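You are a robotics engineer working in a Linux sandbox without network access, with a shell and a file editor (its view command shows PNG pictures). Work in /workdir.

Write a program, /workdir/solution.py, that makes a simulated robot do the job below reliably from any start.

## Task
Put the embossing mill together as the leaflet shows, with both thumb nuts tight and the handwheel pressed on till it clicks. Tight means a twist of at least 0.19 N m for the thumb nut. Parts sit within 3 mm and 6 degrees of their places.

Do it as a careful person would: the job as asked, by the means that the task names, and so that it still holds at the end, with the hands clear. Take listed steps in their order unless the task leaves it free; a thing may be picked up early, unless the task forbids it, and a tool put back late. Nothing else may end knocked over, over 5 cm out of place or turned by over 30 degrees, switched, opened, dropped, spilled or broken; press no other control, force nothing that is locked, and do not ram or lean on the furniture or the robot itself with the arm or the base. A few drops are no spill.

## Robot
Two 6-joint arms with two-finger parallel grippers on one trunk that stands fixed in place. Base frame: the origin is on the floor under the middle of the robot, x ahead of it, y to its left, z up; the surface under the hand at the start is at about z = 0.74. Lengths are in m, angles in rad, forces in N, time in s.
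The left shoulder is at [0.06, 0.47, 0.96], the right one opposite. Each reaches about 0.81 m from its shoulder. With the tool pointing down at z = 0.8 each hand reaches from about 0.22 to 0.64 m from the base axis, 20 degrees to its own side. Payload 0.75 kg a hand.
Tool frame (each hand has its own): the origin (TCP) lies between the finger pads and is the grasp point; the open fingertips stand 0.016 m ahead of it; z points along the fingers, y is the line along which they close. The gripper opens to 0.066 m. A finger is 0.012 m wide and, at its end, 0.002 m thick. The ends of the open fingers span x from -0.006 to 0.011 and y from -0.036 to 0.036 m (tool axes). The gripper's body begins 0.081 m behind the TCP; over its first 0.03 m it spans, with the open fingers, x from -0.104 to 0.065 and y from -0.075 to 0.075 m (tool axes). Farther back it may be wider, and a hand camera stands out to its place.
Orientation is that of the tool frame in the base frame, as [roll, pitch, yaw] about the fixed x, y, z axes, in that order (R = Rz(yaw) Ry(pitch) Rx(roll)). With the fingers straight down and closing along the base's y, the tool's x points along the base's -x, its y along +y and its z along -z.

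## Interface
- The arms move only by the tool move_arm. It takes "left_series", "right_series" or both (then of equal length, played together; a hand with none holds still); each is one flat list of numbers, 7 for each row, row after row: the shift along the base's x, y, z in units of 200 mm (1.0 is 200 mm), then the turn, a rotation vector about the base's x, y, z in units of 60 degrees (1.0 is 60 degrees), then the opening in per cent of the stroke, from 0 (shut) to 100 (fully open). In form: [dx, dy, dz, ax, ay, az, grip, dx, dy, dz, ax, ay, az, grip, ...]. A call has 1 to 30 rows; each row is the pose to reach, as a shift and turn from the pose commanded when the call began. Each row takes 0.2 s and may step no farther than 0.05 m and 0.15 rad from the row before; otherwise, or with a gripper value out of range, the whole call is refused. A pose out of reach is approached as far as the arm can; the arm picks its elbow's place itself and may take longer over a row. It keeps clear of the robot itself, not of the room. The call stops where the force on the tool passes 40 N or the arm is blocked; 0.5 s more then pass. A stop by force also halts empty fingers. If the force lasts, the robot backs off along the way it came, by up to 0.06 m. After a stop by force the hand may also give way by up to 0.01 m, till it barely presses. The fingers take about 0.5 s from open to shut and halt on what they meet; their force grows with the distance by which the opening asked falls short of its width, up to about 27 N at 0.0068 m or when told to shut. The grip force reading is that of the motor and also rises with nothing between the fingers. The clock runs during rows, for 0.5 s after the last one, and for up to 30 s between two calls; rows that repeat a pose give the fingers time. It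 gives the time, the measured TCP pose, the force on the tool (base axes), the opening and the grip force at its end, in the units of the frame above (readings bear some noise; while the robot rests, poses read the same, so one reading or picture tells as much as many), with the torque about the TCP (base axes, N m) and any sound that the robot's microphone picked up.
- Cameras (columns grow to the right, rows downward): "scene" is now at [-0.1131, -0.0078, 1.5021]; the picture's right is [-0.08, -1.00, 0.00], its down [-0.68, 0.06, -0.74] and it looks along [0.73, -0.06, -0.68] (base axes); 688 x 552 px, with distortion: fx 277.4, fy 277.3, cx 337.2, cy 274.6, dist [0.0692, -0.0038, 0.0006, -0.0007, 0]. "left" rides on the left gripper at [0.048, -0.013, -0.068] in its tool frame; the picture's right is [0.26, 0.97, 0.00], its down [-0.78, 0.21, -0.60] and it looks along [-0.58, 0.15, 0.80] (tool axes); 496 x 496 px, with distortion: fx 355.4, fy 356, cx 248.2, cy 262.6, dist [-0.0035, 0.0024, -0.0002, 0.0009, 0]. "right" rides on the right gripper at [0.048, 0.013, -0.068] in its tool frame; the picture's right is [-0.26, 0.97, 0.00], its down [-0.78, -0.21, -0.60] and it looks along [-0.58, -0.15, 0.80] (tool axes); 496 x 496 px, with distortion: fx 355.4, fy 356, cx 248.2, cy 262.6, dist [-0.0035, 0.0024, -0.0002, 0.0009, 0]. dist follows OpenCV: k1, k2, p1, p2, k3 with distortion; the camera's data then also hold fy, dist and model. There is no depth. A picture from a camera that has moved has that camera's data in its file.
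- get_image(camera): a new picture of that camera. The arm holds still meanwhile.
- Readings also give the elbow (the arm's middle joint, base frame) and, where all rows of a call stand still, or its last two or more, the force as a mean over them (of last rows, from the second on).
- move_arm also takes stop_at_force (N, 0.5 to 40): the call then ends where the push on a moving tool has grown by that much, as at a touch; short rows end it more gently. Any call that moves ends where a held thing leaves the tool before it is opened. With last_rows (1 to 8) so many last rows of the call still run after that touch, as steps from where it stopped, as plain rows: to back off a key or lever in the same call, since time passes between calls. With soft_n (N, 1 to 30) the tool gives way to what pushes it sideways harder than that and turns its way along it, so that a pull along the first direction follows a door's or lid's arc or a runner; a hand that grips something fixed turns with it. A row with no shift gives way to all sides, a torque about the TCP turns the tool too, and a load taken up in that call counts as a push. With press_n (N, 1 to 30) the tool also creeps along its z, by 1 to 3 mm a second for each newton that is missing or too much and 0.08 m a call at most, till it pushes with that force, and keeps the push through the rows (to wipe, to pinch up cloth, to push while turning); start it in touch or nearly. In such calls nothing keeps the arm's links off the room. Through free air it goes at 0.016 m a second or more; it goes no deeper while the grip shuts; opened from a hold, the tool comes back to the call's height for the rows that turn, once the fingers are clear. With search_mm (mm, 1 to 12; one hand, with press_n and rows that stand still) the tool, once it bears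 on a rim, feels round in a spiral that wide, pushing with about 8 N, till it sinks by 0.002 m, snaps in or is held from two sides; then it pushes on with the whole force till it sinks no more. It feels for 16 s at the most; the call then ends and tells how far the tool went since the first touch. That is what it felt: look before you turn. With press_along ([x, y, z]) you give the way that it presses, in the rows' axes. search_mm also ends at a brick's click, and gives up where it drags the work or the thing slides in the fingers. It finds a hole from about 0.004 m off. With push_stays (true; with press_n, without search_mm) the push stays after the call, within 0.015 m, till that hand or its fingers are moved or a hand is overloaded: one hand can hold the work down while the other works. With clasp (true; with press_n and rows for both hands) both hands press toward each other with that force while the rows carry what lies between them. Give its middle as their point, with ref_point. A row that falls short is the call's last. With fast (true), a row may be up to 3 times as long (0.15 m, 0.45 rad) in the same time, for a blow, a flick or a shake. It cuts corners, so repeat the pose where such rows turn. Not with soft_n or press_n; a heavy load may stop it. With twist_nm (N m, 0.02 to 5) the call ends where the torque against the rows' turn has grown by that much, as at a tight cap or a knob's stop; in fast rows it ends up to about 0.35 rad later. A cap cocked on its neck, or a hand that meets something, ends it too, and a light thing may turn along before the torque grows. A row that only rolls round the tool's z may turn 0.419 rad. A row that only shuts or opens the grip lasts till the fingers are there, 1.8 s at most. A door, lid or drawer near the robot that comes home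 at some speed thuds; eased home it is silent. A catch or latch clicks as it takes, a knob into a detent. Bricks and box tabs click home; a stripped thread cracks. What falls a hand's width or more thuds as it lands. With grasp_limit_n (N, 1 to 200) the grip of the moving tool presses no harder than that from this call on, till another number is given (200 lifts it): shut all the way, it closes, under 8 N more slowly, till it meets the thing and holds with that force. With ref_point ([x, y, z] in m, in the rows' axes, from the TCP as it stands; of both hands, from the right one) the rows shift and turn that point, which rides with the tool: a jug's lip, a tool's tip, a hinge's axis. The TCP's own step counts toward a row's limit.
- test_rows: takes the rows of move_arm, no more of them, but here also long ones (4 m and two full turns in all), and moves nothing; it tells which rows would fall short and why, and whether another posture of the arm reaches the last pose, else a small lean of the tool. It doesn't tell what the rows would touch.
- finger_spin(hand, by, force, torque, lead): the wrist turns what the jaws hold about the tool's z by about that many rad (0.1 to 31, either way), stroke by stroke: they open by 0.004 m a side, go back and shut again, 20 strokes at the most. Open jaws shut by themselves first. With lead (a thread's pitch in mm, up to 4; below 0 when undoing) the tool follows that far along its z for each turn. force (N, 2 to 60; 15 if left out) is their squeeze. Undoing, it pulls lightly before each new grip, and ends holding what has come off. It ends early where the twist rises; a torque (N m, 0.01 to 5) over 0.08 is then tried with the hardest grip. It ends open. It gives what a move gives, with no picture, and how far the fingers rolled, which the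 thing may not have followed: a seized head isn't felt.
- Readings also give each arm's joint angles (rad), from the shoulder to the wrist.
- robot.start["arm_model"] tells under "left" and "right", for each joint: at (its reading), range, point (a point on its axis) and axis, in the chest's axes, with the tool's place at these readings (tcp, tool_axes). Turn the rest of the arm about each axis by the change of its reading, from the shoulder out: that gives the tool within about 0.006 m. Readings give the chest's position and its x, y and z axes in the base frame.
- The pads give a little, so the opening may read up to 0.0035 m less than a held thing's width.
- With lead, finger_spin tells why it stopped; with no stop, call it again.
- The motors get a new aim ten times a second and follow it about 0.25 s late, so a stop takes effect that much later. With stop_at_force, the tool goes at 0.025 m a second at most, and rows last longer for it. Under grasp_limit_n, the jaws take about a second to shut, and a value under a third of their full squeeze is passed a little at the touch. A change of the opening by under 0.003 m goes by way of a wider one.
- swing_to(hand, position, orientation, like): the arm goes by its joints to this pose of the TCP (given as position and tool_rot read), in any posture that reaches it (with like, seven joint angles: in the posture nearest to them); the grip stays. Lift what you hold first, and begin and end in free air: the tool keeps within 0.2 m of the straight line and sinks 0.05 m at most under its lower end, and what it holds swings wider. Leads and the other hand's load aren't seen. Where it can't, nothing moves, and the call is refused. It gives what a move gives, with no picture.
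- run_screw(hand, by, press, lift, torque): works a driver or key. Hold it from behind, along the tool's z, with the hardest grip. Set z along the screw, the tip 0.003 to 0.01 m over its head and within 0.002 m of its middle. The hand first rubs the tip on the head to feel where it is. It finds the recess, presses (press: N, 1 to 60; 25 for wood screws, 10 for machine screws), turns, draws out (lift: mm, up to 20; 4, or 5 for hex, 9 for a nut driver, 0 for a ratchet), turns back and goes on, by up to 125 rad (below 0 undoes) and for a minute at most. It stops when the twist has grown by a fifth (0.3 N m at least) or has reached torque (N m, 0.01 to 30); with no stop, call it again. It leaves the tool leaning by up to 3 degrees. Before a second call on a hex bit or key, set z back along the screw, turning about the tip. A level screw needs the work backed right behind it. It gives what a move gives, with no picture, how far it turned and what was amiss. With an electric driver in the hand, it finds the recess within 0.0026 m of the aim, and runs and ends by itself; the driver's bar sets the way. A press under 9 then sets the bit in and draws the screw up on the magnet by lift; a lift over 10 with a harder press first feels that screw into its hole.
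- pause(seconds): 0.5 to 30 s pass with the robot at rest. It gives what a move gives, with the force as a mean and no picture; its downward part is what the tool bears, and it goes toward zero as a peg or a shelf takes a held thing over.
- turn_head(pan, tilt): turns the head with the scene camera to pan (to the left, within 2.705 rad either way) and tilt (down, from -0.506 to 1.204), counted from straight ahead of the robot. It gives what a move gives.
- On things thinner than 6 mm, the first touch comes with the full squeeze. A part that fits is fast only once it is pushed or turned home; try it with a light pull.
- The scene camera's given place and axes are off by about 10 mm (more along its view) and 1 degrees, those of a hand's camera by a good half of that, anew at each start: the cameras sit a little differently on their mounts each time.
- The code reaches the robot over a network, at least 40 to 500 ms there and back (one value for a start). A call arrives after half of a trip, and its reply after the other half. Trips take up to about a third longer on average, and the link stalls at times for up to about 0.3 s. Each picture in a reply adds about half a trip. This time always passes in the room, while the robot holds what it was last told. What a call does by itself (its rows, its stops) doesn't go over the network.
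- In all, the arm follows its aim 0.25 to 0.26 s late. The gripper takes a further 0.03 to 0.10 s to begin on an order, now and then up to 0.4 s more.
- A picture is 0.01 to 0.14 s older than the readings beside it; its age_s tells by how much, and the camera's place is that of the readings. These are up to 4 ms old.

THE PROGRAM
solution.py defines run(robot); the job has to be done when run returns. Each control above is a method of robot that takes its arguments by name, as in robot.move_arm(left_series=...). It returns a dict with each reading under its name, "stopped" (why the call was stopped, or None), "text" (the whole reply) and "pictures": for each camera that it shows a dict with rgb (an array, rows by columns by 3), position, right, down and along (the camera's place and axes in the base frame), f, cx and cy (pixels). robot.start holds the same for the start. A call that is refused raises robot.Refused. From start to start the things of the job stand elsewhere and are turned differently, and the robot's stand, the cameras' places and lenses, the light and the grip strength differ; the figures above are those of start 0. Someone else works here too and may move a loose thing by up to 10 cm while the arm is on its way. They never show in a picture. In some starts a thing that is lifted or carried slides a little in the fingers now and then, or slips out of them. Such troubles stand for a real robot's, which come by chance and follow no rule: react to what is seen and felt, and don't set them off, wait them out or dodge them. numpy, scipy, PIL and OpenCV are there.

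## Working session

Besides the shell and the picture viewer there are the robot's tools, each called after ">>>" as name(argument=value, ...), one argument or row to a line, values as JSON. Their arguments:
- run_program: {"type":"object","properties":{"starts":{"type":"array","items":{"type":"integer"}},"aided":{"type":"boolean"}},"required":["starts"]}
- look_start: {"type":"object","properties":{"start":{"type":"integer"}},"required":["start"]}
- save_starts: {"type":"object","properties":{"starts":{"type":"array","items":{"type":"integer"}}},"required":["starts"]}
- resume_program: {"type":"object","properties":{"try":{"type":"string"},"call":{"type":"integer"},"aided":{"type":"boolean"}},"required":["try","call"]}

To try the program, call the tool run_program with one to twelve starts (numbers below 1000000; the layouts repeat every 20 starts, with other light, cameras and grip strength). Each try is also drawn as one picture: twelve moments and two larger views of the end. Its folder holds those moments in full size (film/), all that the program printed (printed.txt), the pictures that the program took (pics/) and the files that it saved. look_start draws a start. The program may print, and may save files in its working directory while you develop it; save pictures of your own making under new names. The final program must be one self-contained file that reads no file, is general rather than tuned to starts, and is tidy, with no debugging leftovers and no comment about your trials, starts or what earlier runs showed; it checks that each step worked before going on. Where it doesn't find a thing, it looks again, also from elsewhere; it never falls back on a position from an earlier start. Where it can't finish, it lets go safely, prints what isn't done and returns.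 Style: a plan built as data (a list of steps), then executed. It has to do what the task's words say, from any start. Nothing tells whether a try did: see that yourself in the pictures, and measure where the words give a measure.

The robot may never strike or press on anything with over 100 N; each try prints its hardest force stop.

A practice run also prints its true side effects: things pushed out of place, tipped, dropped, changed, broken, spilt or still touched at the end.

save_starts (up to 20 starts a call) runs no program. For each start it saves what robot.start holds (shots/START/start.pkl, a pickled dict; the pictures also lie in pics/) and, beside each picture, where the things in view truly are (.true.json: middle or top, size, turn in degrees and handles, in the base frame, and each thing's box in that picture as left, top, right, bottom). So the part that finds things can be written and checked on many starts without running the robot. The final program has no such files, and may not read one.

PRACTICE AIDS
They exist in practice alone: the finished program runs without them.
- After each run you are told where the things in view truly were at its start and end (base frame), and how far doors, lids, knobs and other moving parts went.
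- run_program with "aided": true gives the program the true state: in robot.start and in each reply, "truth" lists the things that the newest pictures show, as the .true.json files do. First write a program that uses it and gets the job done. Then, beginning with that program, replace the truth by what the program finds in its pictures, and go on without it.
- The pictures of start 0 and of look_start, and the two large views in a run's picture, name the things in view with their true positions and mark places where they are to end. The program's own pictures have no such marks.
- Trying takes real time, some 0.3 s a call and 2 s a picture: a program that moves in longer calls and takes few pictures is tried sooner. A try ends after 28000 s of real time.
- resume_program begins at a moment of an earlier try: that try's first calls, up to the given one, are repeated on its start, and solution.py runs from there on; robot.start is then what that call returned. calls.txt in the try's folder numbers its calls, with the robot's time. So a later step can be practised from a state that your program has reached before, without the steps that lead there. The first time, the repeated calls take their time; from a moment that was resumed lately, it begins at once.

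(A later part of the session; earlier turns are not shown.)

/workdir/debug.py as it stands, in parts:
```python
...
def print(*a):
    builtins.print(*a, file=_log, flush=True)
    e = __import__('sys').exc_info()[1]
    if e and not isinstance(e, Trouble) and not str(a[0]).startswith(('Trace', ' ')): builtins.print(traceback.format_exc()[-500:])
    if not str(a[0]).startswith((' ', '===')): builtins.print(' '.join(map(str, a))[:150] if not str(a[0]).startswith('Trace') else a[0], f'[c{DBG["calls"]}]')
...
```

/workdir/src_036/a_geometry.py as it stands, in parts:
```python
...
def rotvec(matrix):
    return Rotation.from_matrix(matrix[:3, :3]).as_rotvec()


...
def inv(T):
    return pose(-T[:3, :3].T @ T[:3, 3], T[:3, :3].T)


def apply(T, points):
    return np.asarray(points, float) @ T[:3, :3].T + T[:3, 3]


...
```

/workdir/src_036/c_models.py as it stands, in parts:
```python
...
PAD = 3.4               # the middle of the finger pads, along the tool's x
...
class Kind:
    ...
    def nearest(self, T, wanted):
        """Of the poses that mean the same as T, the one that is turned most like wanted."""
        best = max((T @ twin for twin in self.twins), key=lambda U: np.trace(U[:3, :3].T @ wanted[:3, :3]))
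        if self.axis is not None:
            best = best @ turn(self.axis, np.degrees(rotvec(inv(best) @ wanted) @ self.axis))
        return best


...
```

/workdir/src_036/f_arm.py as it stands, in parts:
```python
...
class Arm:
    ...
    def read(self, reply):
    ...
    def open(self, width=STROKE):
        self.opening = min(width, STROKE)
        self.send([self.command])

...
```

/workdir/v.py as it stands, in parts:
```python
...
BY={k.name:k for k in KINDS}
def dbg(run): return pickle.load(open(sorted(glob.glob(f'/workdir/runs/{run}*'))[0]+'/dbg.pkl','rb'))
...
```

```bash
cd /workdir && cat > t23.py <<'E'
from v import *
import re
for d in sorted(sum((glob.glob(f'runs/{r}*') for r in sys.argv[1:]),[])):
    run=d[5:]; D=dbg(run); txt=open(d+'/log.txt').read()
    held={e[0]:e[6] for e in D['log']}; out=[]; prev=None
    for n,p in enumerate(D['pics']):
        name=held.get(p['call']-1)
        fs=[f for f in D['fits'] if f['pic']==n and f['name']==name]
        if not fs: prev=None; continue
        f=max(fs,key=lambda f:f['score']); K=BY[name]; tool=p['tool']
        a=inv(tool)@fs[0]['prior']; b=K.nearest(inv(tool)@f['pose'],a)
        pt=np.array([PAD,0,12]); dm=apply(b@inv(a),pt)-pt; ang=np.degrees(rotvec(b@inv(a)))
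        if np.linalg.norm(dm)>1.6 or abs(ang).max()>5: out.append(f"{name.split()[-1]}@{p['call']}{'*' if prev is None else ''}({dm[0]:.0f},{dm[2]:.0f},{ang[1]:.0f}d)")
        prev=1
    print(run,' '.join(out),'LOST',re.findall(r'^(\w+ \w+).*(?:left the tool|not to be seen in the hand)',txt,re.M))
E
python3 t23.py 036 037 | cut -c1-700; sed -n '/step 14 /,$p' runs/037_start26/log.txt | grep -vE '^    fit|offsets' | cut -c1-150 | sed -n '22,85p'
```

```text
036_start14  LOST []
036_start15 bearing@216*(2,-0,0d) bar@476*(0,-2,1d) bar@479(-0,2,-2d) nut@542*(2,-1,2d) table@905(-1,4,0d) LOST ['clamp bar']
036_start16 block@362*(2,0,-0d) bar@441(1,-2,1d) bar@448(1,-2,2d) bar@466(0,-2,1d) LOST []
036_start17 roller@125(1,4,0d) table@1080*(-0,-2,-1d) LOST ['thumb nut', 'thumb nut', 'thumb nut', 'thumb nut', 'thumb nut', 'thumb nut']
036_start18 nut@534*(0,-3,1d) nut@718*(1,-3,2d) LOST ['thumb nut', 'thumb nut', 'thumb nut']
036_start19 roller@127(1,3,-0d) bearing@255(0,0,-5d) nut@574*(-2,-2,2d) nut@611(-2,0,2d) table@928(-1,4,1d) LOST ['thumb nut']
036_start20 bar@423*(0,-2,2d) nut@688*(-2,-2,0d) LOST []
036_start21 bar@361(1,-2,2d) bar@368(1,-2,2d) bar@371(1,-2,2d) LOST ['thumb nut']
037_start22 nut@530*(0,-2,8d) nut@595*(1,-2,2d) nut@788*(0,-3,2d) LOST ['thumb nut']
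037_start23 roller@120(0,2,0d) block@333(0,0,-5d) bar@417(0,-2,2d) bar@614(1,-2,-0d) bar@1163*(1,-4,3d) bar@1463*(0,-3,3d) bar@1576*(-2,-2,1d) bar@1598(0,-2,2d) LOST ['clamp bar']
037_start24  LOST ['thumb nut']
037_start25 bar@415(0,-2,2d) bar@422(0,-2,2d) bar@429(0,-2,3d) bar@460*(1,-2,2d) LOST []
037_start26 nut@563*(-2,0,-0d) LOST []
037_start27 block@353*(1,1,-7d) nut@654*(1,-2,1d) nut@891*(2,-2,1d) table@1089(-0,2,-0d) LOST ['clamp bar', 'thumb nut']
037_start28 block@480*(2,-0,-0d) nut@651*(2,-1,2d) LOST []
037_start34 bearing@182(0,0,-6d) nut@558*(1,-1,2d) nut@768*(0,-2,2d) table@955*(-0,2,0d) table@958(-0,4,-3d) LOST []
      mv r c1022 err [ 0.9  -0.56  1.17 -0.03  0.09 -0.21] F [-4.7, -5.8, 0.0] w 50.6
      mv r c1023 err [ 0.23  0.9   0.54  0.1  -0.06 -0.06] F [-1.0, -2.3, 0.7] w 50.6
      mv r c1024 err [-0.17  0.53 -0.5   0.17 -0.1   0.12] F [1.6, 2.4, 0.9] w 50.6
  P146 right call 1025 tool [379.08 -86.07 819.9 ] w 50.6
   => along 19.34 (19.4) aside 0.42 off [19.34  0.27 -0.2   0.24 -0.09  0.09]
      mv r c1026 err [-0.43 -0.11  0.6  -0.    0.26  0.05] F [-5.2, -5.4, -0.2] w 50.6
      mv r c1027 err [-0.18  0.03 -0.16 -0.21 -0.09  0.03] F [-4.2, -3.5, 0.6] w 50.6
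      push [-1.2   1.6   0.08] c1028 tool [376.21 -83.12 819.88] F [-4.2, -4.5, 1.0]
      push    at [15.27 -0.21 -0.25]
      push [-1.13  1.66  0.16] c1029 tool [375.06 -81.95 819.42] F [-4.6, -5.0, 0.6]
      push    at [13.65 -0.41 -0.72]
      push [-1.03  1.73  0.44] c1030 tool [375.45 -80.21 819.94] F [-4.9, -6.5, 0.2]
      push    at [12.5   1.03 -0.21]
      push [-1.71  1.2   0.14] c1031 tool [375.65 -80.01 819.63] F [-3.7, -5.6, 0.5]
      push    at [12.48  1.32 -0.54]
      push [-1.85  1.09  0.33] c1032 tool [375.64 -79.83 819.64] F [-0.4, -2.9, -0.5]
      push    at [12.32  1.46 -0.53]
      push [-1.92  1.04  0.33] c1033 tool [375.47 -79.61 819.53] F [2.8, -0.8, 1.3]
      push    at [12.05  1.48 -0.64]
      push [-1.93  1.03  0.39] c1034 tool [375.57 -79.6  819.34] F [2.7, -1.5, -0.2]
      push    at [12.11  1.63 -0.85]
      push [-1.93  1.03  0.47] c1035 tool [375.45 -79.58 819.24] F [3.6, 0.4, 0.0]
      push    at [12.02  1.55 -0.96]
      push [-1.9   1.06  0.53] c1036 tool [375.34 -79.8  818.84] F [6.0, 0.6, 1.2]
      push    at [12.12  1.39 -1.37]
      mv contact r c1037 err [ 0.01  2.44 -1.41  0.14  0.01  0.15] F [5.4, 6.0, -2.9] w 50.6
  P147 right call 1038 tool [382.99 -89.06 818.63] w 50.6
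   => along 24.05 (24.1) aside 2.26 off [24.05  1.62 -1.47  0.05  0.21  0.1 ]
      mv r c1039 err [ 0.6   0.6  -1.19  0.19  0.13  0.12] F [1.8, 1.9, -2.5] w 50.6
      mv r c1040 err [ 0.37  0.27 -0.85 -0.03 -0.23 -0.11] F [0.1, -0.1, -3.3] w 50.6
      mv r c1041 err [ 0.49  0.57  1.02 -0.05 -0.05 -0.07] F [-0.7, -0.9, -3.4] w 50.6
      mv r c1042 err [ 0.11  1.35  0.31  0.41 -0.17  0.3 ] F [2.8, 3.8, -2.1] w 50.6
      mv r c1043 err [-0.14 -0.33  0.11 -0.24 -0.   -0.28] F [5.5, 4.4, -3.2] w 50.6
  P148 right call 1044 tool [379.06 -87.15 820.27] w 50.6
   => along 20.05 (20.1) aside 0.70 off [20.05 -0.5   0.25 -0.29 -0.26 -0.12]
      mv r c1045 err [-1.16 -0.6   0.77 -0.11  0.28  0.12] F [1.8, 1.7, -2.0] w 50.6
      mv r c1046 err [-0.04  0.41 -0.37  0.13 -0.21  0.06] F [2.2, 2.2, 1.1] w 50.6
      push [-1.34  1.49  0.23] c1047 tool [377.37 -84.59 818.82] F [0.3, 0.9, -0.4]
      push    at [16.97 -0.23 -1.17]
      push [-1.11  1.66  0.71] c1048 tool [376.33 -83.86 818.91] F [0.8, 1.1, -0.5]
      push    at [15.77 -0.61 -1.1 ]
      push [-0.93  1.8   0.67] c1049 tool [374.61 -82.49 818.53] F [-0.6, -0.7, -0.4]
      push    at [13.63 -1.16 -1.49]
      push [-0.74  1.95  0.8 ] c1050 tool [373.37 -81.85 819.3 ] F [-4.1, -4.0, -0.2]
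      push    at [12.37 -1.76 -0.73]
      push [-0.49  2.14  0.39] c1051 tool [374.29 -80.41 821.22] F [-4.7, -5.7, -0.9]
      push    at [11.78 -0.09  1.18]
      push [-1.18  1.62 -0.7 ] c1052 tool [374.66 -80.12 821.64] F [-4.6, -5.9, -0.2]
      push    at [11.78  0.41  1.6 ]
      push [-1.42  1.43 -0.95] c1053 tool [375.25 -79.83 821.66] F [-3.2, -6.9, -0.5]
      push    at [11.92  1.1   1.59]
      push [-1.67  1.24 -0.82] c1054 tool [375.34 -79.74 821.67] F [-1.6, -6.3, 0.3]
      push    at [11.9   1.27  1.6 ]
      push [-1.72  1.2  -0.78] c1055 tool [375.46 -79.71 821.67] F [-0.6, -6.4, 0.6]
      push    at [11.96  1.41  1.59]
      mv contact r c1056 err [-0.43  0.9  -1.11  0.05  0.23  0.2 ] F [4.6, 5.0, -2.4] w 50.6
  P149 right call 1057 tool [382.68 -90.68 818.83] w 50.6
   => along 25.19 (25.3) aside 1.31 off [25.19  0.54 -1.06 -0.17  0.22  0.22]
      mv r c1058 err [-0.73 -0.42 -0.61  0.04  0.18  0.12] F [2.3, 1.5, -2.7] w 50.6
      mv r c1059 err [ 0.08 -0.03 -0.38  0.   -0.12 -0.01] F [4.3, 5.3, -2.4] w 50.6
  P150 right call 1060 tool [379.11 -86.97 819.58] w 50.6
   => along 20.11 (20.1) aside 0.45 off [20.11  0.27 -0.34  0.06  0.    0.01]
      mv r c1061 err [-0.27  0.27  0.38  0.   -0.15  0.08] F [3.3, 2.8, -2.5] w 50.6
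      push [-1.21  1.59 -0.21] c1062 tool [375.15 -83.32 820.58] F [2.1, 1.9, -2.0]
```

```bash
cd /workdir; ls; wc -l src/*.py; cat src/h_job.py
```

```text
base.py
bb.pkl
col.pkl
debug.py
dev.py
e1.py
e20.py
e21.py
e22.py
ed.py
ex1.py
fi.sh
fr.pkl
kin0.py
lg.sh
mk.py
mont.py
mount.pkl
o1.txt
o2.txt
p1.py
pics
pm.py
runs
shots
small.pkl
solution.py
src
src_030
src_034
src_036
start0
t.py
t10.py
t11.py
t12.py
t13.py
t14.py
t15.py
t16.py
t17.py
t18.py
t19.py
t2.py
t20.py
t21.py
t22.py
t23.py
t3.py
t4.py
t5.py
t6.py
t7.py
t8.py
t9.py
tab.py
v.py
   92 src/a_geometry.py
  134 src/b_solids.py
  240 src/c_models.py
  217 src/d_fitting.py
  134 src/e_finding.py
  261 src/f_arm.py
  127 src/g_planning.py
  264 src/h_job.py
  517 src/i_skills.py
   93 src/j_plan.py
 2079 total
# ---------------------------------------------------------------- seeing where things are

WORKPLACE = shift(325, -12, TABLE) @ turn(EZ, -66)      # where both hands reach all of the frame from above
AHEAD, BESIDE = (560, -60), [(580, -310), (600, 200)]   # the first looks: at the middle of the bench, and to its sides
GRID = [(x, y) for x in (300, 470, 640) for y in range(-430, 430, 170)]
ROLLS = (0, 70, -70)
FRAME_SEEN = 0.46                                       # the least score of a true sighting
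NEW_STAND = 1 / np.r_[14, 14, np.inf, np.inf, np.inf, 0.07]     # a frame seen this far off has been moved


def levelled(T):
    """The frame's pose as it stands on the table."""
    return shift(*apply(T, FRAME.middle)[:2], TABLE) @ turn(EZ, heading(T))


def around(point):
    """Points to look at all over the bench, the nearest first."""
    return sorted(GRID, key=lambda other: np.linalg.norm(np.subtract(other, point[:2])))


class Bench:
    """The arms, and what they have seen of the frame and the parts."""

    def __init__(self, robot, parts):
        self.robot, self.due = robot, Counter(parts)    # how many parts of each kind have yet to be put in
        self.arms = [Arm(robot, 'right'), Arm(robot, 'left')]
        self.busy = list(self.arms)         # the arms that are not at their resting places
        self.frame, self.loose = None, []
        self.seats = []                     # (kind, pose in the frame) of the parts put in
        self.sightings = []                 # (arm, joints, camera pose in the frame, number of the frame's stand)
        self.stands = []
        self.built = FRAME                  # the frame with those parts in it
        self.hints, self.sweeps = [], 0     # places near which parts went astray; how often the bench was searched
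        self.insertion = None               # the part that is being put in

    @property
    def mill(self):
        return [self.frame] + [Thing(kind, self.frame.pose @ seat) for kind, seat in self.seats]

    def besides(self, thing=None):
        return [other for other in self.loose + self.mill if other is not thing]

    def add(self, kind, seat):
        self.seats.append((kind, seat))
        self.due[kind] -= 1
        self.built = replace(FRAME, shape=FRAME.shape.carrying([(kind.shape, seat) for kind, seat in self.seats]))

    def rest(self, arm):
        side = np.sign(SHOULDERS[arm.side][1])
        arm.travel(shift(290, 330 * side, 970) @ turn(EZ, -30 * side) @ DOWN)
        if arm in self.busy:
            self.busy.remove(arm)

    def use(self, arm):
        """Gives the bench to one arm."""
        for other in list(self.busy):
            if other is not arm:
                self.rest(other)
        self.busy = [arm]

    def look(self, arm, point, distance, roll=0.0, lean=0.0):
        T = view(arm, np.asarray(point, float), distance, roll, lean)
        if T is None:
            return None
        self.use(arm)
        arm.travel(T)
        return arm.picture()

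    def by_nearness(self, point):
        return sorted(self.arms, key=lambda arm: np.linalg.norm(SHOULDERS[arm.side][:2] - point[:2]))

    def glance(self, point, distance, roll=0.0):
        """A picture of a point by whichever hand can take one, or None."""
        pictures = (self.look(arm, point, distance + more, roll)
                    for arm in self.by_nearness(point) for more in (0, 40, 90))
        return next(filter(None, pictures), None)

    # -- calibration

    def calibrate_camera(self, arm):
        """Finds the camera's true place on the hand from the fingers' outlines, and the table's colour."""
        self.rest(arm)
        cov = spread(7, 0.35)
        for width in (STROKE, 42, 54, STROKE):
            arm.open(width)
            picture, fingers = arm.picture(), finger_shape(round(arm.width, 1))
            picture.fingers, T = [], arm.tool
            for _ in range(5):
                found = fit(picture, fingers, T, carried(cov, picture.eye, T[:3, 3]), keep=8)
                T = found.pose
                if found.score > 0.65:
                    break
            if found.score > 0.6:
                arm.mount = inv(T) @ picture.camera
                cov = carried(found.cov, T[:3, 3], picture.eye) + spread(0.25, 0.02)
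                if arm.white is not None:
                    return arm.open()
                side = np.sign(SHOULDERS[arm.side][1])
                bare = picture.project(np.array([(x, side * y, TABLE) for x in range(250, 430, 6)
                                                 for y in range(120, 390, 6)], float))
                colours = picture.sample(picture.smooth, bare[picture.inside(bare)][None])[0]
                colours = colours[colours[:, 1] > 0.7 * np.percentile(colours[:, 1], 80)]
                unclipped = colours[colours.max(1) < 248]
                arm.white = np.median(unclipped if len(unclipped) > 20 else colours, 0)
        raise Trouble(f'the {arm.side} camera does not show the fingers clearly')

    def adjust(self):
        """The joint offsets of both arms, and the frame's stands, that best explain all sightings."""
        def misses(x):
            out = [x[:12] / 0.04]
            for arm, joints, camera, stand in self.sightings:
                a, (sx, sy, yaw) = 6 * self.arms.index(arm), x[12:].reshape(-1, 3)[stand]
                seen = shift(sx, sy, TABLE) @ turn(EZ, yaw) @ camera @ inv(arm.mount)
                out.append(difference(seen, forward(arm.side, joints + x[a:a + 6])) / ([1.2] * 3 + [0.005] * 3))
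            return np.concatenate(out)
        start = np.concatenate([arm.offsets for arm in self.arms] + self.stands)
        x = least_squares(misses, start, loss='soft_l1', f_scale=2, x_scale='jac').x
        self.arms[0].offsets, self.arms[1].offsets = x[:6], x[6:12]
        self.stands = list(x[12:].reshape(-1, 3))
        self.frame.pose = shift(*self.stands[-1][:2], TABLE) @ turn(EZ, self.stands[-1][2])

    def sight(self, arm, picture):
        """Adds a sighting of the frame; if it is not where it was, it has a new stand."""
        known, shape, found = any(a is arm for a, *_ in self.sightings), self.built.shape, None
        for mm, degrees in ((0, 0), (25, 15)) if known else ():
            T = self.frame.pose
            cov = carried(spread(5, 1.2), arm.tool[:3, 3], T[:3, 3]) + spread((mm, mm, 0), (0, 0, degrees))
            found = fit(picture, shape, T, cov, keep=8)
            if found.score > FRAME_SEEN:
                break
        if not found or found.score <= FRAME_SEEN:
            found = next(iter(find(picture, self.built, 1.5 if known else 4)), None)
            if not found or found.score <= FRAME_SEEN:
                return False
            facing = EX if self.frame is None else self.frame.pose[:3, 1]
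            T = max((found.pose @ twin for twin in HALF_TURN), key=lambda U: U[:3, 1] @ facing)
            found = fit(picture, shape, T, carried(spread(1, 0.5), picture.eye, T[:3, 3]))
        if self.frame is None or known and np.linalg.norm(difference(found.pose, self.frame.pose) * NEW_STAND) > 1:
            self.frame = Thing(FRAME, levelled(found.pose))
            self.new_stand()
        self.sightings.append((arm, arm.joints, inv(found.pose) @ picture.camera, len(self.stands) - 1))
        self.adjust()
        return True

    def new_stand(self):
        self.stands.append(np.r_[self.frame.pose[:2, 3], heading(self.frame.pose)])

    def search_frame(self):
        """Looks where the frame was, and then over the whole bench, until it is seen."""
        first = self.frame.pose[:2, 3] if self.frame else AHEAD
        if self.frame:
            self.new_stand()
        for point in [first] + around(first):
            for arm in sorted(self.by_nearness(point), key=lambda arm: bool(arm.held)):
                picture = self.look(arm, (*point, TABLE + 40), 350)
                if picture and self.sight(arm, picture):
                    return
        raise Trouble('the mill frame is not to be seen')

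    def measure_frame(self, rolls):
        """Looks at the frame from several sides with each hand, which also calibrates the arms."""
        for arm in sorted(self.arms, key=lambda a: a not in self.busy):
            seen = 0
            for roll in [*rolls, 30, -30, 110, -110]:
                if seen < len(rolls):
                    picture = self.look(arm, self.frame.middle, 290, roll, 10 * (roll == 0))
                    seen += bool(picture and self.sight(arm, picture))
            if not seen:
                raise Trouble(f'the {arm.side} camera does not show the mill frame')

    # -- close looks

    def see_frame(self, arm, picture, seat=None, kind=None):
        """The frame's pose as this picture shows it, close to the hand."""
        others = [(arm.held.kind.shape, arm.tool @ arm.hold)] if arm.held else []
        others += [(kind.shape, self.frame.pose @ seat)] if kind else []
        T, best = self.frame.pose, None
        for mm, degrees in ((2, 1), (6, 3), (15, 8)):
            cov = carried(spread(2, 0.5), arm.tool[:3, 3], T[:3, 3]) + spread((mm, mm, 0), (0, 0, degrees))
            found = fit(picture, self.built.shape, T, cov, others)
            best = found if best is None or found.score > best.score + 0.03 else best
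            if best.score > 0.48:
                break
        if best.score < 0.33:
            raise Trouble('the mill frame is not where it was')
        self.frame.pose = levelled(best.pose)
        return best.pose

    def see_hold(self, arm, picture, frame=None):
        """Renews the pose of the held part in the hand; it may have slid in the fingers."""
        kind, tool = arm.held.kind, arm.tool
        others = [] if frame is None else [(self.built.shape, frame)]
        pivot, best = np.array([PAD, 0, 12]), None
        for swing, mm, degrees in ((0, 0.6, 1), (0, 2.5, 5), (0, 6, 14), *[(a, 4, 12) for a in (30, -30, 60, -60)]):
            T = tool @ about(pivot, EY, swing) @ arm.hold
            cov = carried(spread((mm, 0.4, mm), (1.2, degrees, 1.2), tool), apply(tool, pivot), T[:3, 3])
            found = fit(picture, kind.shape, T, cov, others)
            best = found if best is None or found.score > best.score + 0.05 else best
            if mm > 1 and best.score > 0.48:
                break
        if best.score < 0.35:
            raise Trouble(f'the {kind.name} is not to be seen in the hand')
        arm.hold = inv(tool) @ kind.nearest(best.pose, tool @ arm.hold)

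    def see_part(self, arm, picture, thing, mm):
        """Renews the pose of a lying part; False if it is not there."""
        kind, others, best = thing.kind, [t.body for t in self.besides(thing)], None
        for scale, tilt in ((1, 0.7), (2.5, 0.7), (1.5, 6)):
            cov = spread(mm * scale, (tilt, tilt, 1.2 * mm * scale))
            found = fit(picture, kind.shape, thing.pose, carried(cov, thing.middle, thing.pose[:3, 3]), others)
            best = found if best is None or found.score > best.score + 0.05 else best
            if best.score > (0.52 if scale == 1 else 0.45):
                break
        if best.score > 0.42:
            best = best if thing.examined else right_way_round(picture, kind, best, others)
            thing.pose = kind.nearest(best.pose, thing.pose)
        return best.score > 0.42

    # -- surveys

    def examine(self, thing):
        """Looks at a part from three sides, and tries all the ways in which it may lie; False if it is not there."""
        kind, middle = thing.kind, thing.middle
        pictures = [picture for roll in (0, 90, -90) if (picture := self.glance(middle, 230, roll))]
        guesses = [shift(*middle) @ way @ shift(*-kind.middle) for way in kind.lying]
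        found = fit_all(pictures, kind, guesses, [other.body for other in self.besides(thing)])
        thing.pose, thing.examined = found.pose, True
        return found.score > 0.46

    def is_new(self, thing):
        return not any(other.kind is thing.kind and np.linalg.norm(other.middle - thing.middle) < 18
                       or other.kind.shape.depth(apply(inv(other.pose), thing.middle[None]))[0] > -2
                       for other in self.besides(self.frame))

    def note(self, picture, kind):
        """Enters the parts of a kind that a picture shows; once one has gone astray, they may lie any way."""
        for found in find(picture, kind, 5 if self.hints else 0.8, [thing.body for thing in self.besides()]):
            thing = Thing(kind, found.pose)
            whole = picture.inside(picture.project(apply(found.pose, np.concatenate(kind.body)))).all()
            plain = not self.hints and found.score > 0.45 and found.pose[2, 2] > 0.99
            if whole and self.lacks(kind) and self.is_new(thing):
                if plain or self.examine(thing) and self.is_new(thing):
                    self.loose.append(thing)

    def lacks(self, kind):
        return sum(thing.kind is kind for thing in self.loose) < self.due[kind]

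    def forget(self, things):
        """Drops what is known of these parts, but for where to look for them first."""
        self.loose = [thing for thing in self.loose if thing not in things]
        self.hints = [thing.middle for thing in things] + self.hints

    def survey(self, kinds, points):
        """Looks at the points from three sides, and then over the whole bench, till all parts of the kinds are known."""
        views = [(point, roll) for roll in ROLLS for point in points]
        for point, roll in views + [(point, ROLLS[self.sweeps % 3]) for point in around(points[0])]:
            if not any(map(self.lacks, kinds)):
                return
            if picture := self.glance(np.r_[point[:2], TABLE + 20], 310, roll):
                for kind in filter(self.lacks, kinds):
                    self.note(picture, kind)
        self.sweeps += 1
```

```bash
cd /workdir; cat src/i_skills.py | head -420
```

```text
# ---------------------------------------------------------------- handling

FRICTION_RADIUS = 113.0     # how far from its middle the frame bears on the table
SEATED = 2.9                # a part that is seen this near its seat, and goes no farther, is home
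DETOUR = 5.0                # what it costs to set a part down and grip it anew
STAGES = [(330, -230), (290, 120), (340, 190), (450, 55), (290, -300), (300, 270), (390, -170), (480, -40)]


def source_site(bench, thing):
    return Site(thing.pose, bench.besides(thing), floor=thing.kind.foot(thing.pose), play=4)


def table_site(bench, thing, spot, lying=SAME):
    """A site on the table.  The part may face any way, but its top must not point away from the arm."""
    outward = unit(spot - SHOULDERS[bench.by_nearness(spot)[0].side][:2])
    yaws = [inv(lying) @ T for yaw in range(0, 360, 30) if (T := turn(EZ, yaw) @ lying)[:2, 2] @ outward < 0.35]
    return Site(shift(*spot, TABLE - thing.kind.foot(lying)) @ lying, bench.besides(thing), play=4, twins=yaws)


def free_spots(bench, thing):
    """Places on the table where there is room for a part, and where nothing has gone wrong."""
    mishaps = [T[:3, 3] for arm in bench.arms for T in arm.mishaps]
    for spot in STAGES:
        site = table_site(bench, thing, spot)
        if (all(np.linalg.norm(point - site.pose[:3, 3]) > 35 for point in mishaps)
                and all(gap(thing.kind.shape, site.pose @ yaw, site.things) >= 10 for yaw in site.twins[::2])):
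            yield spot


def pick(bench, thing, choice):
    """Grips a lying part, steering by two looks at it, and lifts it; False if it does not lie as planned."""
    arm, kind, site = choice.arm, thing.kind, source_site(bench, thing)
    bench.use(arm)
    arm.open()
    planned, hold = thing.pose, inv(choice.tools[0]) @ thing.pose
    arm.travel(withdrawn(choice.tools[0], site, 60))
    for distance, mm in ((24, 4.0), (12, 1.5)):
        if not bench.see_part(arm, arm.picture(), thing, mm):
            bench.forget([thing])
            arm.mishaps.append(choice.tools[0])
            return False
        off = difference(thing.pose, planned)
        if np.linalg.norm(off[:3]) > 12 or np.linalg.norm(off[3:]) > 0.2:
            return False
        tool = thing.pose @ inv(hold)
        if distance == 12:
            arm.open(choice.width + 2 * site.play + 1)
        arm.move(withdrawn(tool, site, distance), stride=12)
    arm.settle(withdrawn(tool, site, 10), 0.9, tool[:3, 2], tries=3)
    arm.move(withdrawn(tool, site, 1), stride=4)
    arm.settle(tool, 0.9, np.zeros(3), tries=2)
    arm.shut()
    if abs(arm.width - choice.width) > 4:
        bench.forget([thing])
        raise Trouble(f'the fingers shut to {arm.width:.1f} mm on the {kind.name}')
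    arm.held, arm.hold = thing, nudged(hold, difference(inv(arm.tool) @ thing.pose, hold) * [1, 0, 1, 0, 1, 0])
    bench.loose.remove(thing)
    arm.move(shift(z=15) @ arm.tool, stride=6)
    arm.follow([arm.solve(arm.raised(arm.tool))])
    bench.see_hold(arm, arm.picture())
    return True


def let_go(arm, play, way, distance):
    """Opens the fingers a little and draws the hand back."""
    arm.relax()
    arm.held = None
    arm.open(arm.width + 2 * play + 1)
    arm.move(shift(*distance * way) @ arm.tool, stride=8)


def put_aside(bench, arm, near=None):
    """Sets the held part down on a free spot, as nearly upright as the hand can lay it."""
    thing, kind, grip = arm.held, arm.held.kind, inv(arm.hold)
    near = arm.tool if near is None else near
    spots = sorted(free_spots(bench, thing), key=lambda spot: np.linalg.norm(spot - near[:2, 3]))
    sites = (replace(table_site(bench, thing, spot, laying(kind, grip)[1]), floor=TABLE - 20) for spot in spots)
    choice = next(filter(None, (choose([arm], kind, [site], [(grip, arm.width, 0)]) for site in sites)), None)
    if choice is None:
        raise Trouble(f'there is no room to set the {kind.name} down')
    tool = shift(z=TABLE - arm.lowest(choice.tools[0], arm.width)) @ choice.tools[0]
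    bench.use(arm)
    arm.travel(shift(z=25) @ tool)
    arm.settle(shift(z=8) @ tool, 1.0, tries=3)
    arm.move(shift(z=-4) @ tool, stride=3, free=False)
    lying = kind.nearest(arm.tool @ arm.hold, turn(EZ, heading(arm.tool @ arm.hold)))
    thing.pose = shift(z=TABLE - kind.foot(lying)) @ lying
    bench.loose.append(thing)
    let_go(arm, 6, -tool[:3, 2], 35)
    if angle(lying[:3, 2], EZ) > 6:
        bench.forget([thing])


def as_held(arm, site):
    """The choice of bringing the held part to a site just as it sits in the fingers, or None."""
    return choose([arm], arm.held.kind, [replace(site, play=0, room=-0.5, twins=None)], [(inv(arm.hold), arm.width, 0)])


def fetch(bench, step):
    """Gets the step's part into a hand that can put it in, by way of a free spot on the table if need be."""
    kind = step.kind
    for arm in bench.arms:
        if arm.held:
            if choice := as_held(arm, target_site(bench, step)):
                bench.use(arm)
                return choice
            put_aside(bench, arm)
    for _ in range(8):
        bench.survey([kind], bench.hints[:2] or BESIDE)
        things = [thing for thing in bench.loose if thing.kind is kind]
        if not things:
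            raise Trouble(f'the {kind.name} is not to be seen')
        route = best_route(bench, things, target_site(bench, step))
        if route is None:
            bench.forget(things)
            bring_frame(bench, step)
            raise Trouble(f'no grip gets the {kind.name} from where it lies to its place')
        thing, choice, direct = route
        if pick(bench, thing, choice):
            if direct:
                return choice
            put_aside(bench, choice.arm, choice.tools[1])
    raise Trouble(f'the {kind.name} could not be picked up')


def best_route(bench, things, target):
    """Which of the things to take, with which grip, and whether that grip also serves at the target."""
    kind = things[0].kind
    things = [thing for thing in things if gap(kind.shape, thing.pose, [bench.frame]) < 3] or things
    routes = [(choice.cost, thing, choice, True) for thing in things
              if (choice := choose(bench.arms, kind, [source_site(bench, thing), target]))]
    if min((route[0] for route in routes), default=np.inf) > DETOUR:
        routes += [(DETOUR + cost, thing, choice, False) for thing in things
                   for cost, choice in stagings(bench, thing, target)]
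    return min(routes, key=lambda route: route[0])[1:] if routes else None


def stagings(bench, thing, target):
    """Grips, with their costs, that take the part to a handier spot, and turn it upright or part of the way there."""
    kind, source = thing.kind, source_site(bench, thing)
    grips = [grip for grip in (*kind.grips, *kind.turning) if choose(bench.arms, kind, [source], [grip])]
    for rank, spot in enumerate(free_spots(bench, thing)):
        onward = choose(bench.arms, kind, [table_site(bench, thing, spot), target])
        for grip in grips if onward else ():
            cost, lying = laying(kind, grip[0])
            if choice := choose(bench.arms, kind, [source, table_site(bench, thing, spot, lying)], [grip]):
                yield choice.cost + cost + onward.cost + 2 * (rank // 2), choice


def misfit(kind, T, goal, way):
    """How far the ends of a part stand off the goal along the way, and by how much at most they are off that line."""
    points = kind.middle + np.array([[1], [-1]]) * 0.42 * np.ptp(kind.corners, axis=0) * np.eye(3)[:, None]
    off = (apply(T, points) - apply(goal, points)).reshape(-1, 3)
    along = off @ way
    return along, np.linalg.norm(off - along[:, None] * way, axis=1).max()


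class Insertion:
    """Steers a held part along a straight way to its seat in the frame."""

    def __init__(self, bench, choice, step, left_at=None):
        self.bench, self.arm, self.step, self.kind = bench, choice.arm, step, step.kind
        self.frame = bench.frame.pose
        self.seat = self.kind.nearest(step.seat, inv(self.frame) @ choice.tools[-1] @ self.arm.hold)
        self.left_at = left_at      # how far from its seat the part was let go

    @property
    def way(self):
        return self.frame[:3, :3] @ self.step.way

    @property
    def misfit(self):
        return misfit(self.kind, self.arm.tool @ self.arm.hold, self.frame @ self.seat, self.way)

    @property
    def offset(self):
        return self.misfit[0].mean()

    def tool(self, offset):
        """The tool's pose with the part that far from its seat."""
        return shift(*offset * self.way) @ self.frame @ self.seat @ inv(self.arm.hold)

    def look(self):
        picture = self.arm.picture()
        self.frame = self.bench.see_frame(self.arm, picture)
        self.bench.see_hold(self.arm, picture, self.frame)

    def approach(self):
        self.arm.travel(self.tool(self.step.contacts[0][0] + 18))
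        self.look()

    def align(self, offset, tolerance):
        """Brings the part in line at that distance from its seat, and checks it in a picture."""
        if not as_held(self.arm, target_site(self.bench, self.step)):
            raise Trouble(f'the {self.kind.name} has slid too far in the fingers')
        for attempt in range(3):
            self.arm.settle(self.tool(offset), 0.75 * tolerance, self.way, tries=6)
            self.look()
            if self.misfit[1] < tolerance * (1.4 + 0.5 * attempt) and abs(self.offset - offset) < 3:
                return

    def push(self, distance, gain=0.7, most=1.0, aim=np.zeros(3)):
        """Pushes the part on along its way, and toward its line or a point beside it."""
        aside = (self.frame @ self.seat - self.arm.tool @ self.arm.hold)[:3, 3] + aim
        aside -= self.way * (aside @ self.way)
        self.arm.push(gain * aside / max(1, gain * np.linalg.norm(aside) / most) - distance * self.way)

    def feel_in(self, contact, press):
        """Advances the part in small steps; while it stands on a rim, it is slid round its line under a light push."""
        stood = 0
        for _ in range(26):
            if self.offset < max(contact - 4.5, 3):
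                return True
            load = self.arm.force @ self.way
            advance = 2.0 if self.offset > contact + 2 else np.clip(0.6 * (press - load), -1.5, 2)
            stood += advance < 1.2
            radius = np.clip(0.2 * (stood - 3), 0, 1.8) * (self.offset > contact - 2)
            self.push(advance + 0.8 * (self.offset < contact - 2), most=1.4 if stood else 1.0,
                      aim=radius * rotation(0.7 * stood * self.way) @ self.frame[:3, 1])
        return False

    def sink(self, depth, patience):
        """Advances the part in its guides till it is that far from its seat, or goes no farther."""
        self.arm.move(self.tool(depth), stride=3.5, free=False)
        pressed = 0
        while self.offset > depth and pressed < patience:
            before = self.offset
            self.push(1.8, most=1.5)
            pressed = pressed + 1 if before - self.offset < 0.5 else 0

    def back_off(self, contact):
        self.arm.move(self.tool(contact + 10), stride=6, free=False)
        self.look()

    def enter(self, contact, tolerance):
        """Gets the part past the place where it first meets its guides."""
        for press in (7, 8, 10, 12):
            self.align(contact + 6, tolerance)
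            if self.feel_in(contact, press):
                return
            self.back_off(contact)
        raise Trouble(f'the {self.kind.name} does not go in')

    def home(self):
        self.sink(-2.5, patience=2)
        self.look()
        return self.offset < SEATED - 0.5 or self.misfit[0].max() < SEATED

    def hand_over(self):
        """From now on the frame bears the part, and the hand must not lift it out."""
        self.left_at, self.arm.held = self.offset, None

    def release(self, play=3):
        """Leaves the part where it is, and draws the hand back to where its camera shows all of it."""
        if self.arm.held:
            self.hand_over()
        if self.arm.opening == 0:
            let_go(self.arm, play, self.way, min(self.step.contacts[0][0], 30) + 15)
            self.arm.open()

    def inspect(self):
        """Looks at the part that was let go, and gives how far its farther end is from the seat."""
        bench, arm, kind = self.bench, self.arm, self.kind
        self.frame = bench.frame.pose
        if np.linalg.norm((self.tool(30) - arm.tool)[:3, 3]) > 45:
            bench.use(arm)
            arm.travel(self.tool(35))
        picture, seat = arm.picture(), shift(*self.left_at * self.step.way) @ self.seat
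        self.frame = bench.see_frame(arm, picture, seat, kind)
        goal, best = self.frame @ self.seat, None
        for cov in (spread(0.5 + self.step.way, 1.5, self.frame), spread(4, 6)):
            found = fit(picture, kind.shape, self.frame @ seat, cov, [(bench.built.shape, self.frame)])
            best = found if best is None or found.score > best.score + 0.05 else best
            if best.score > 0.45:
                break
        along, aside = misfit(kind, kind.nearest(best.pose, goal), goal, self.way)
        if best.score < 0.3 or aside > 3.5:
            bench.hints.insert(0, goal[:2, 3])
            raise Lost(f'the {kind.name} is not in its place')
        self.left_at = along.mean()
        return along.max()


def target_site(bench, step):
    """A nut has to be held in line to be turned, and a bar by the end that meets its stud first."""
    F = bench.frame.pose
    return Site(F @ step.seat, bench.mill, way=F[:3, :3] @ step.way, play=3, upright=step.kind is NUT,
                twins=[SAME] if step.kind is BAR else None)


def bring_near(bench, step):
    bench.insertion = Insertion(bench, fetch(bench, step), step)
    bench.insertion.approach()
    return bench.insertion


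def put_in(bench, step):
    insertion = bring_near(bench, step)
    for contact in step.contacts:
        insertion.enter(*contact)
    for _ in range(3):
        if insertion.home():
            return
        insertion.back_off(contact[0])
        insertion.enter(*contact)
    if not insertion.home():
        raise Trouble(f'the {step.kind.name} sticks {insertion.offset:.1f} mm short of its seat')


def check_seat(bench, step):
    """Lets the part go and looks at it; one that has not come to its seat is taken out again."""
    insertion = bench.insertion
    insertion.release()
    if (high := insertion.inspect()) > SEATED:
        bench.loose.insert(0, Thing(step.kind, insertion.frame @ shift(*insertion.left_at * step.way) @ insertion.seat))
        raise Lost(f'the {step.kind.name} stands {high:.1f} mm off its seat')
    bench.add(step.kind, step.seat)


# -- the nuts

SWING = 2.75                # a stroke turns the wrist from this angle on one side to the same on the other
LIGHT = 12                  # the grip for running a nut down, in N
SNUG, TIGHT = 0.17, 0.30    # wrist torques in N m; the latter allows for friction and for the reading's error
WRIST_STIFFNESS = 8.6       # N m for each rad by which the last joint trails its command


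def start_nut(bench, step):
    """Sets the nut on its stud and gives it a first turn."""
    insertion = bring_near(bench, step)
    insertion.enter(*step.contacts[0])
    insertion.sink(3, patience=1)
    insertion.look()
    insertion.hand_over()
    insertion.arm.shut(LIGHT)
    insertion.arm.roll(SWING)


def change_hands(bench, step):
    """Leaves the nut to the other arm if that one is less stretched over it."""
    insertion, choice = bench.insertion, choose(bench.arms, NUT, [target_site(bench, step)])
    if choice and choice.arm is bench.by_nearness(choice.tools[0][:2, 3])[0] and choice.arm is not insertion.arm:
        insertion.release(8)
        choice.arm.hold = inv(choice.grip)
        bench.insertion = Insertion(bench, choice, step, insertion.left_at)


def regrip_nut(insertion, angle):
    """Opens the fingers, turns the wrist back to that angle and centres it over the nut; gives the nut's height."""
    arm = insertion.arm
    if arm.opening == 0:
        arm.relax()
        arm.open(42)
        arm.roll(angle)
    height = insertion.inspect()
    over = arm.solve(insertion.frame @ shift(z=insertion.left_at + 21.5) @ insertion.step.seat @ DOWN)[:5]
    if abs(arm.joints[5] - angle) > 0.2:
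        arm.move(shift(z=15) @ arm.at(np.r_[over, arm.joints[5]]) @ shift(-PAD))
        arm.roll(angle)
    T = arm.at(np.r_[over, angle]) @ shift(-PAD)
    arm.move(T, stride=4)
    arm.creep(T, 1.3)
    return height


def run_nut_down(bench, step):
    """Turns the nut stroke by stroke until it bears on its bar.  The hand bears down, or it would ride up and off."""
    insertion, arm, heights = bench.insertion, bench.insertion.arm, []
    while len(heights) < 4 or heights[-4] - heights[-1] > 0.8:
        heights.append(regrip_nut(insertion, -SWING))
        near = heights[-1] < 1.9
        arm.shut(200 if near else LIGHT)
        arm.move(shift(z=-1.5) @ arm.tool, free=False)
        for angle in np.linspace(-SWING, SWING, 23 if near else 2)[1:]:
            arm.roll(angle)
            if near and arm.twist > SNUG:
                return
    raise Trouble(f'the thumb nut goes no farther, {heights[-1]:.1f} mm above its bar')


def tighten_nut(bench, step):
    """Turns the nut in small steps, till both the torque reading and the wrist's lag show that it is tight."""
    insertion, arm = bench.insertion, bench.insertion.arm
    regrip_nut(insertion, 0)
    arm.shut()
    if abs(arm.width - 23) > 4:
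        raise Trouble('the fingers missed the thumb nut')
    arm.relax()
    while arm.command[5] < SWING:
        arm.roll(arm.command[5] + (0.03 if arm.twist > 0.1 else 0.12))
        if min(arm.twist, WRIST_STIFFNESS * (arm.command - arm.joints + arm.sag)[5]) > TIGHT:
            return insertion.release(8)
    raise Trouble('the thumb nut does not come tight')


# -- the handwheel

def slide_on(bench, step):
    """Threads the wheel onto its shaft."""
    insertion, (contact, tolerance) = bring_near(bench, step), step.contacts[0]
    for _ in range(5):
        insertion.align(contact + 4, tolerance)
        insertion.arm.settle(insertion.tool(contact + 1), 0.5, insertion.way)
        for _ in range(9):
            insertion.push(2, 0.6, 1)
            if insertion.offset < contact - 8:
                return insertion.hand_over()
        insertion.back_off(contact)
    raise Trouble('the handwheel does not go onto its shaft')


def press_home(bench, step):
    """Presses the wheel on till it clicks; if nothing is heard, a light pull has to show that it is fast."""
    insertion, arm = bench.insertion, bench.insertion.arm
    if arm.opening:
        insertion.inspect()
        arm.move(insertion.tool(insertion.left_at), stride=6)
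        arm.shut()
    clicks = arm.clicks
    for _ in range(14):
```

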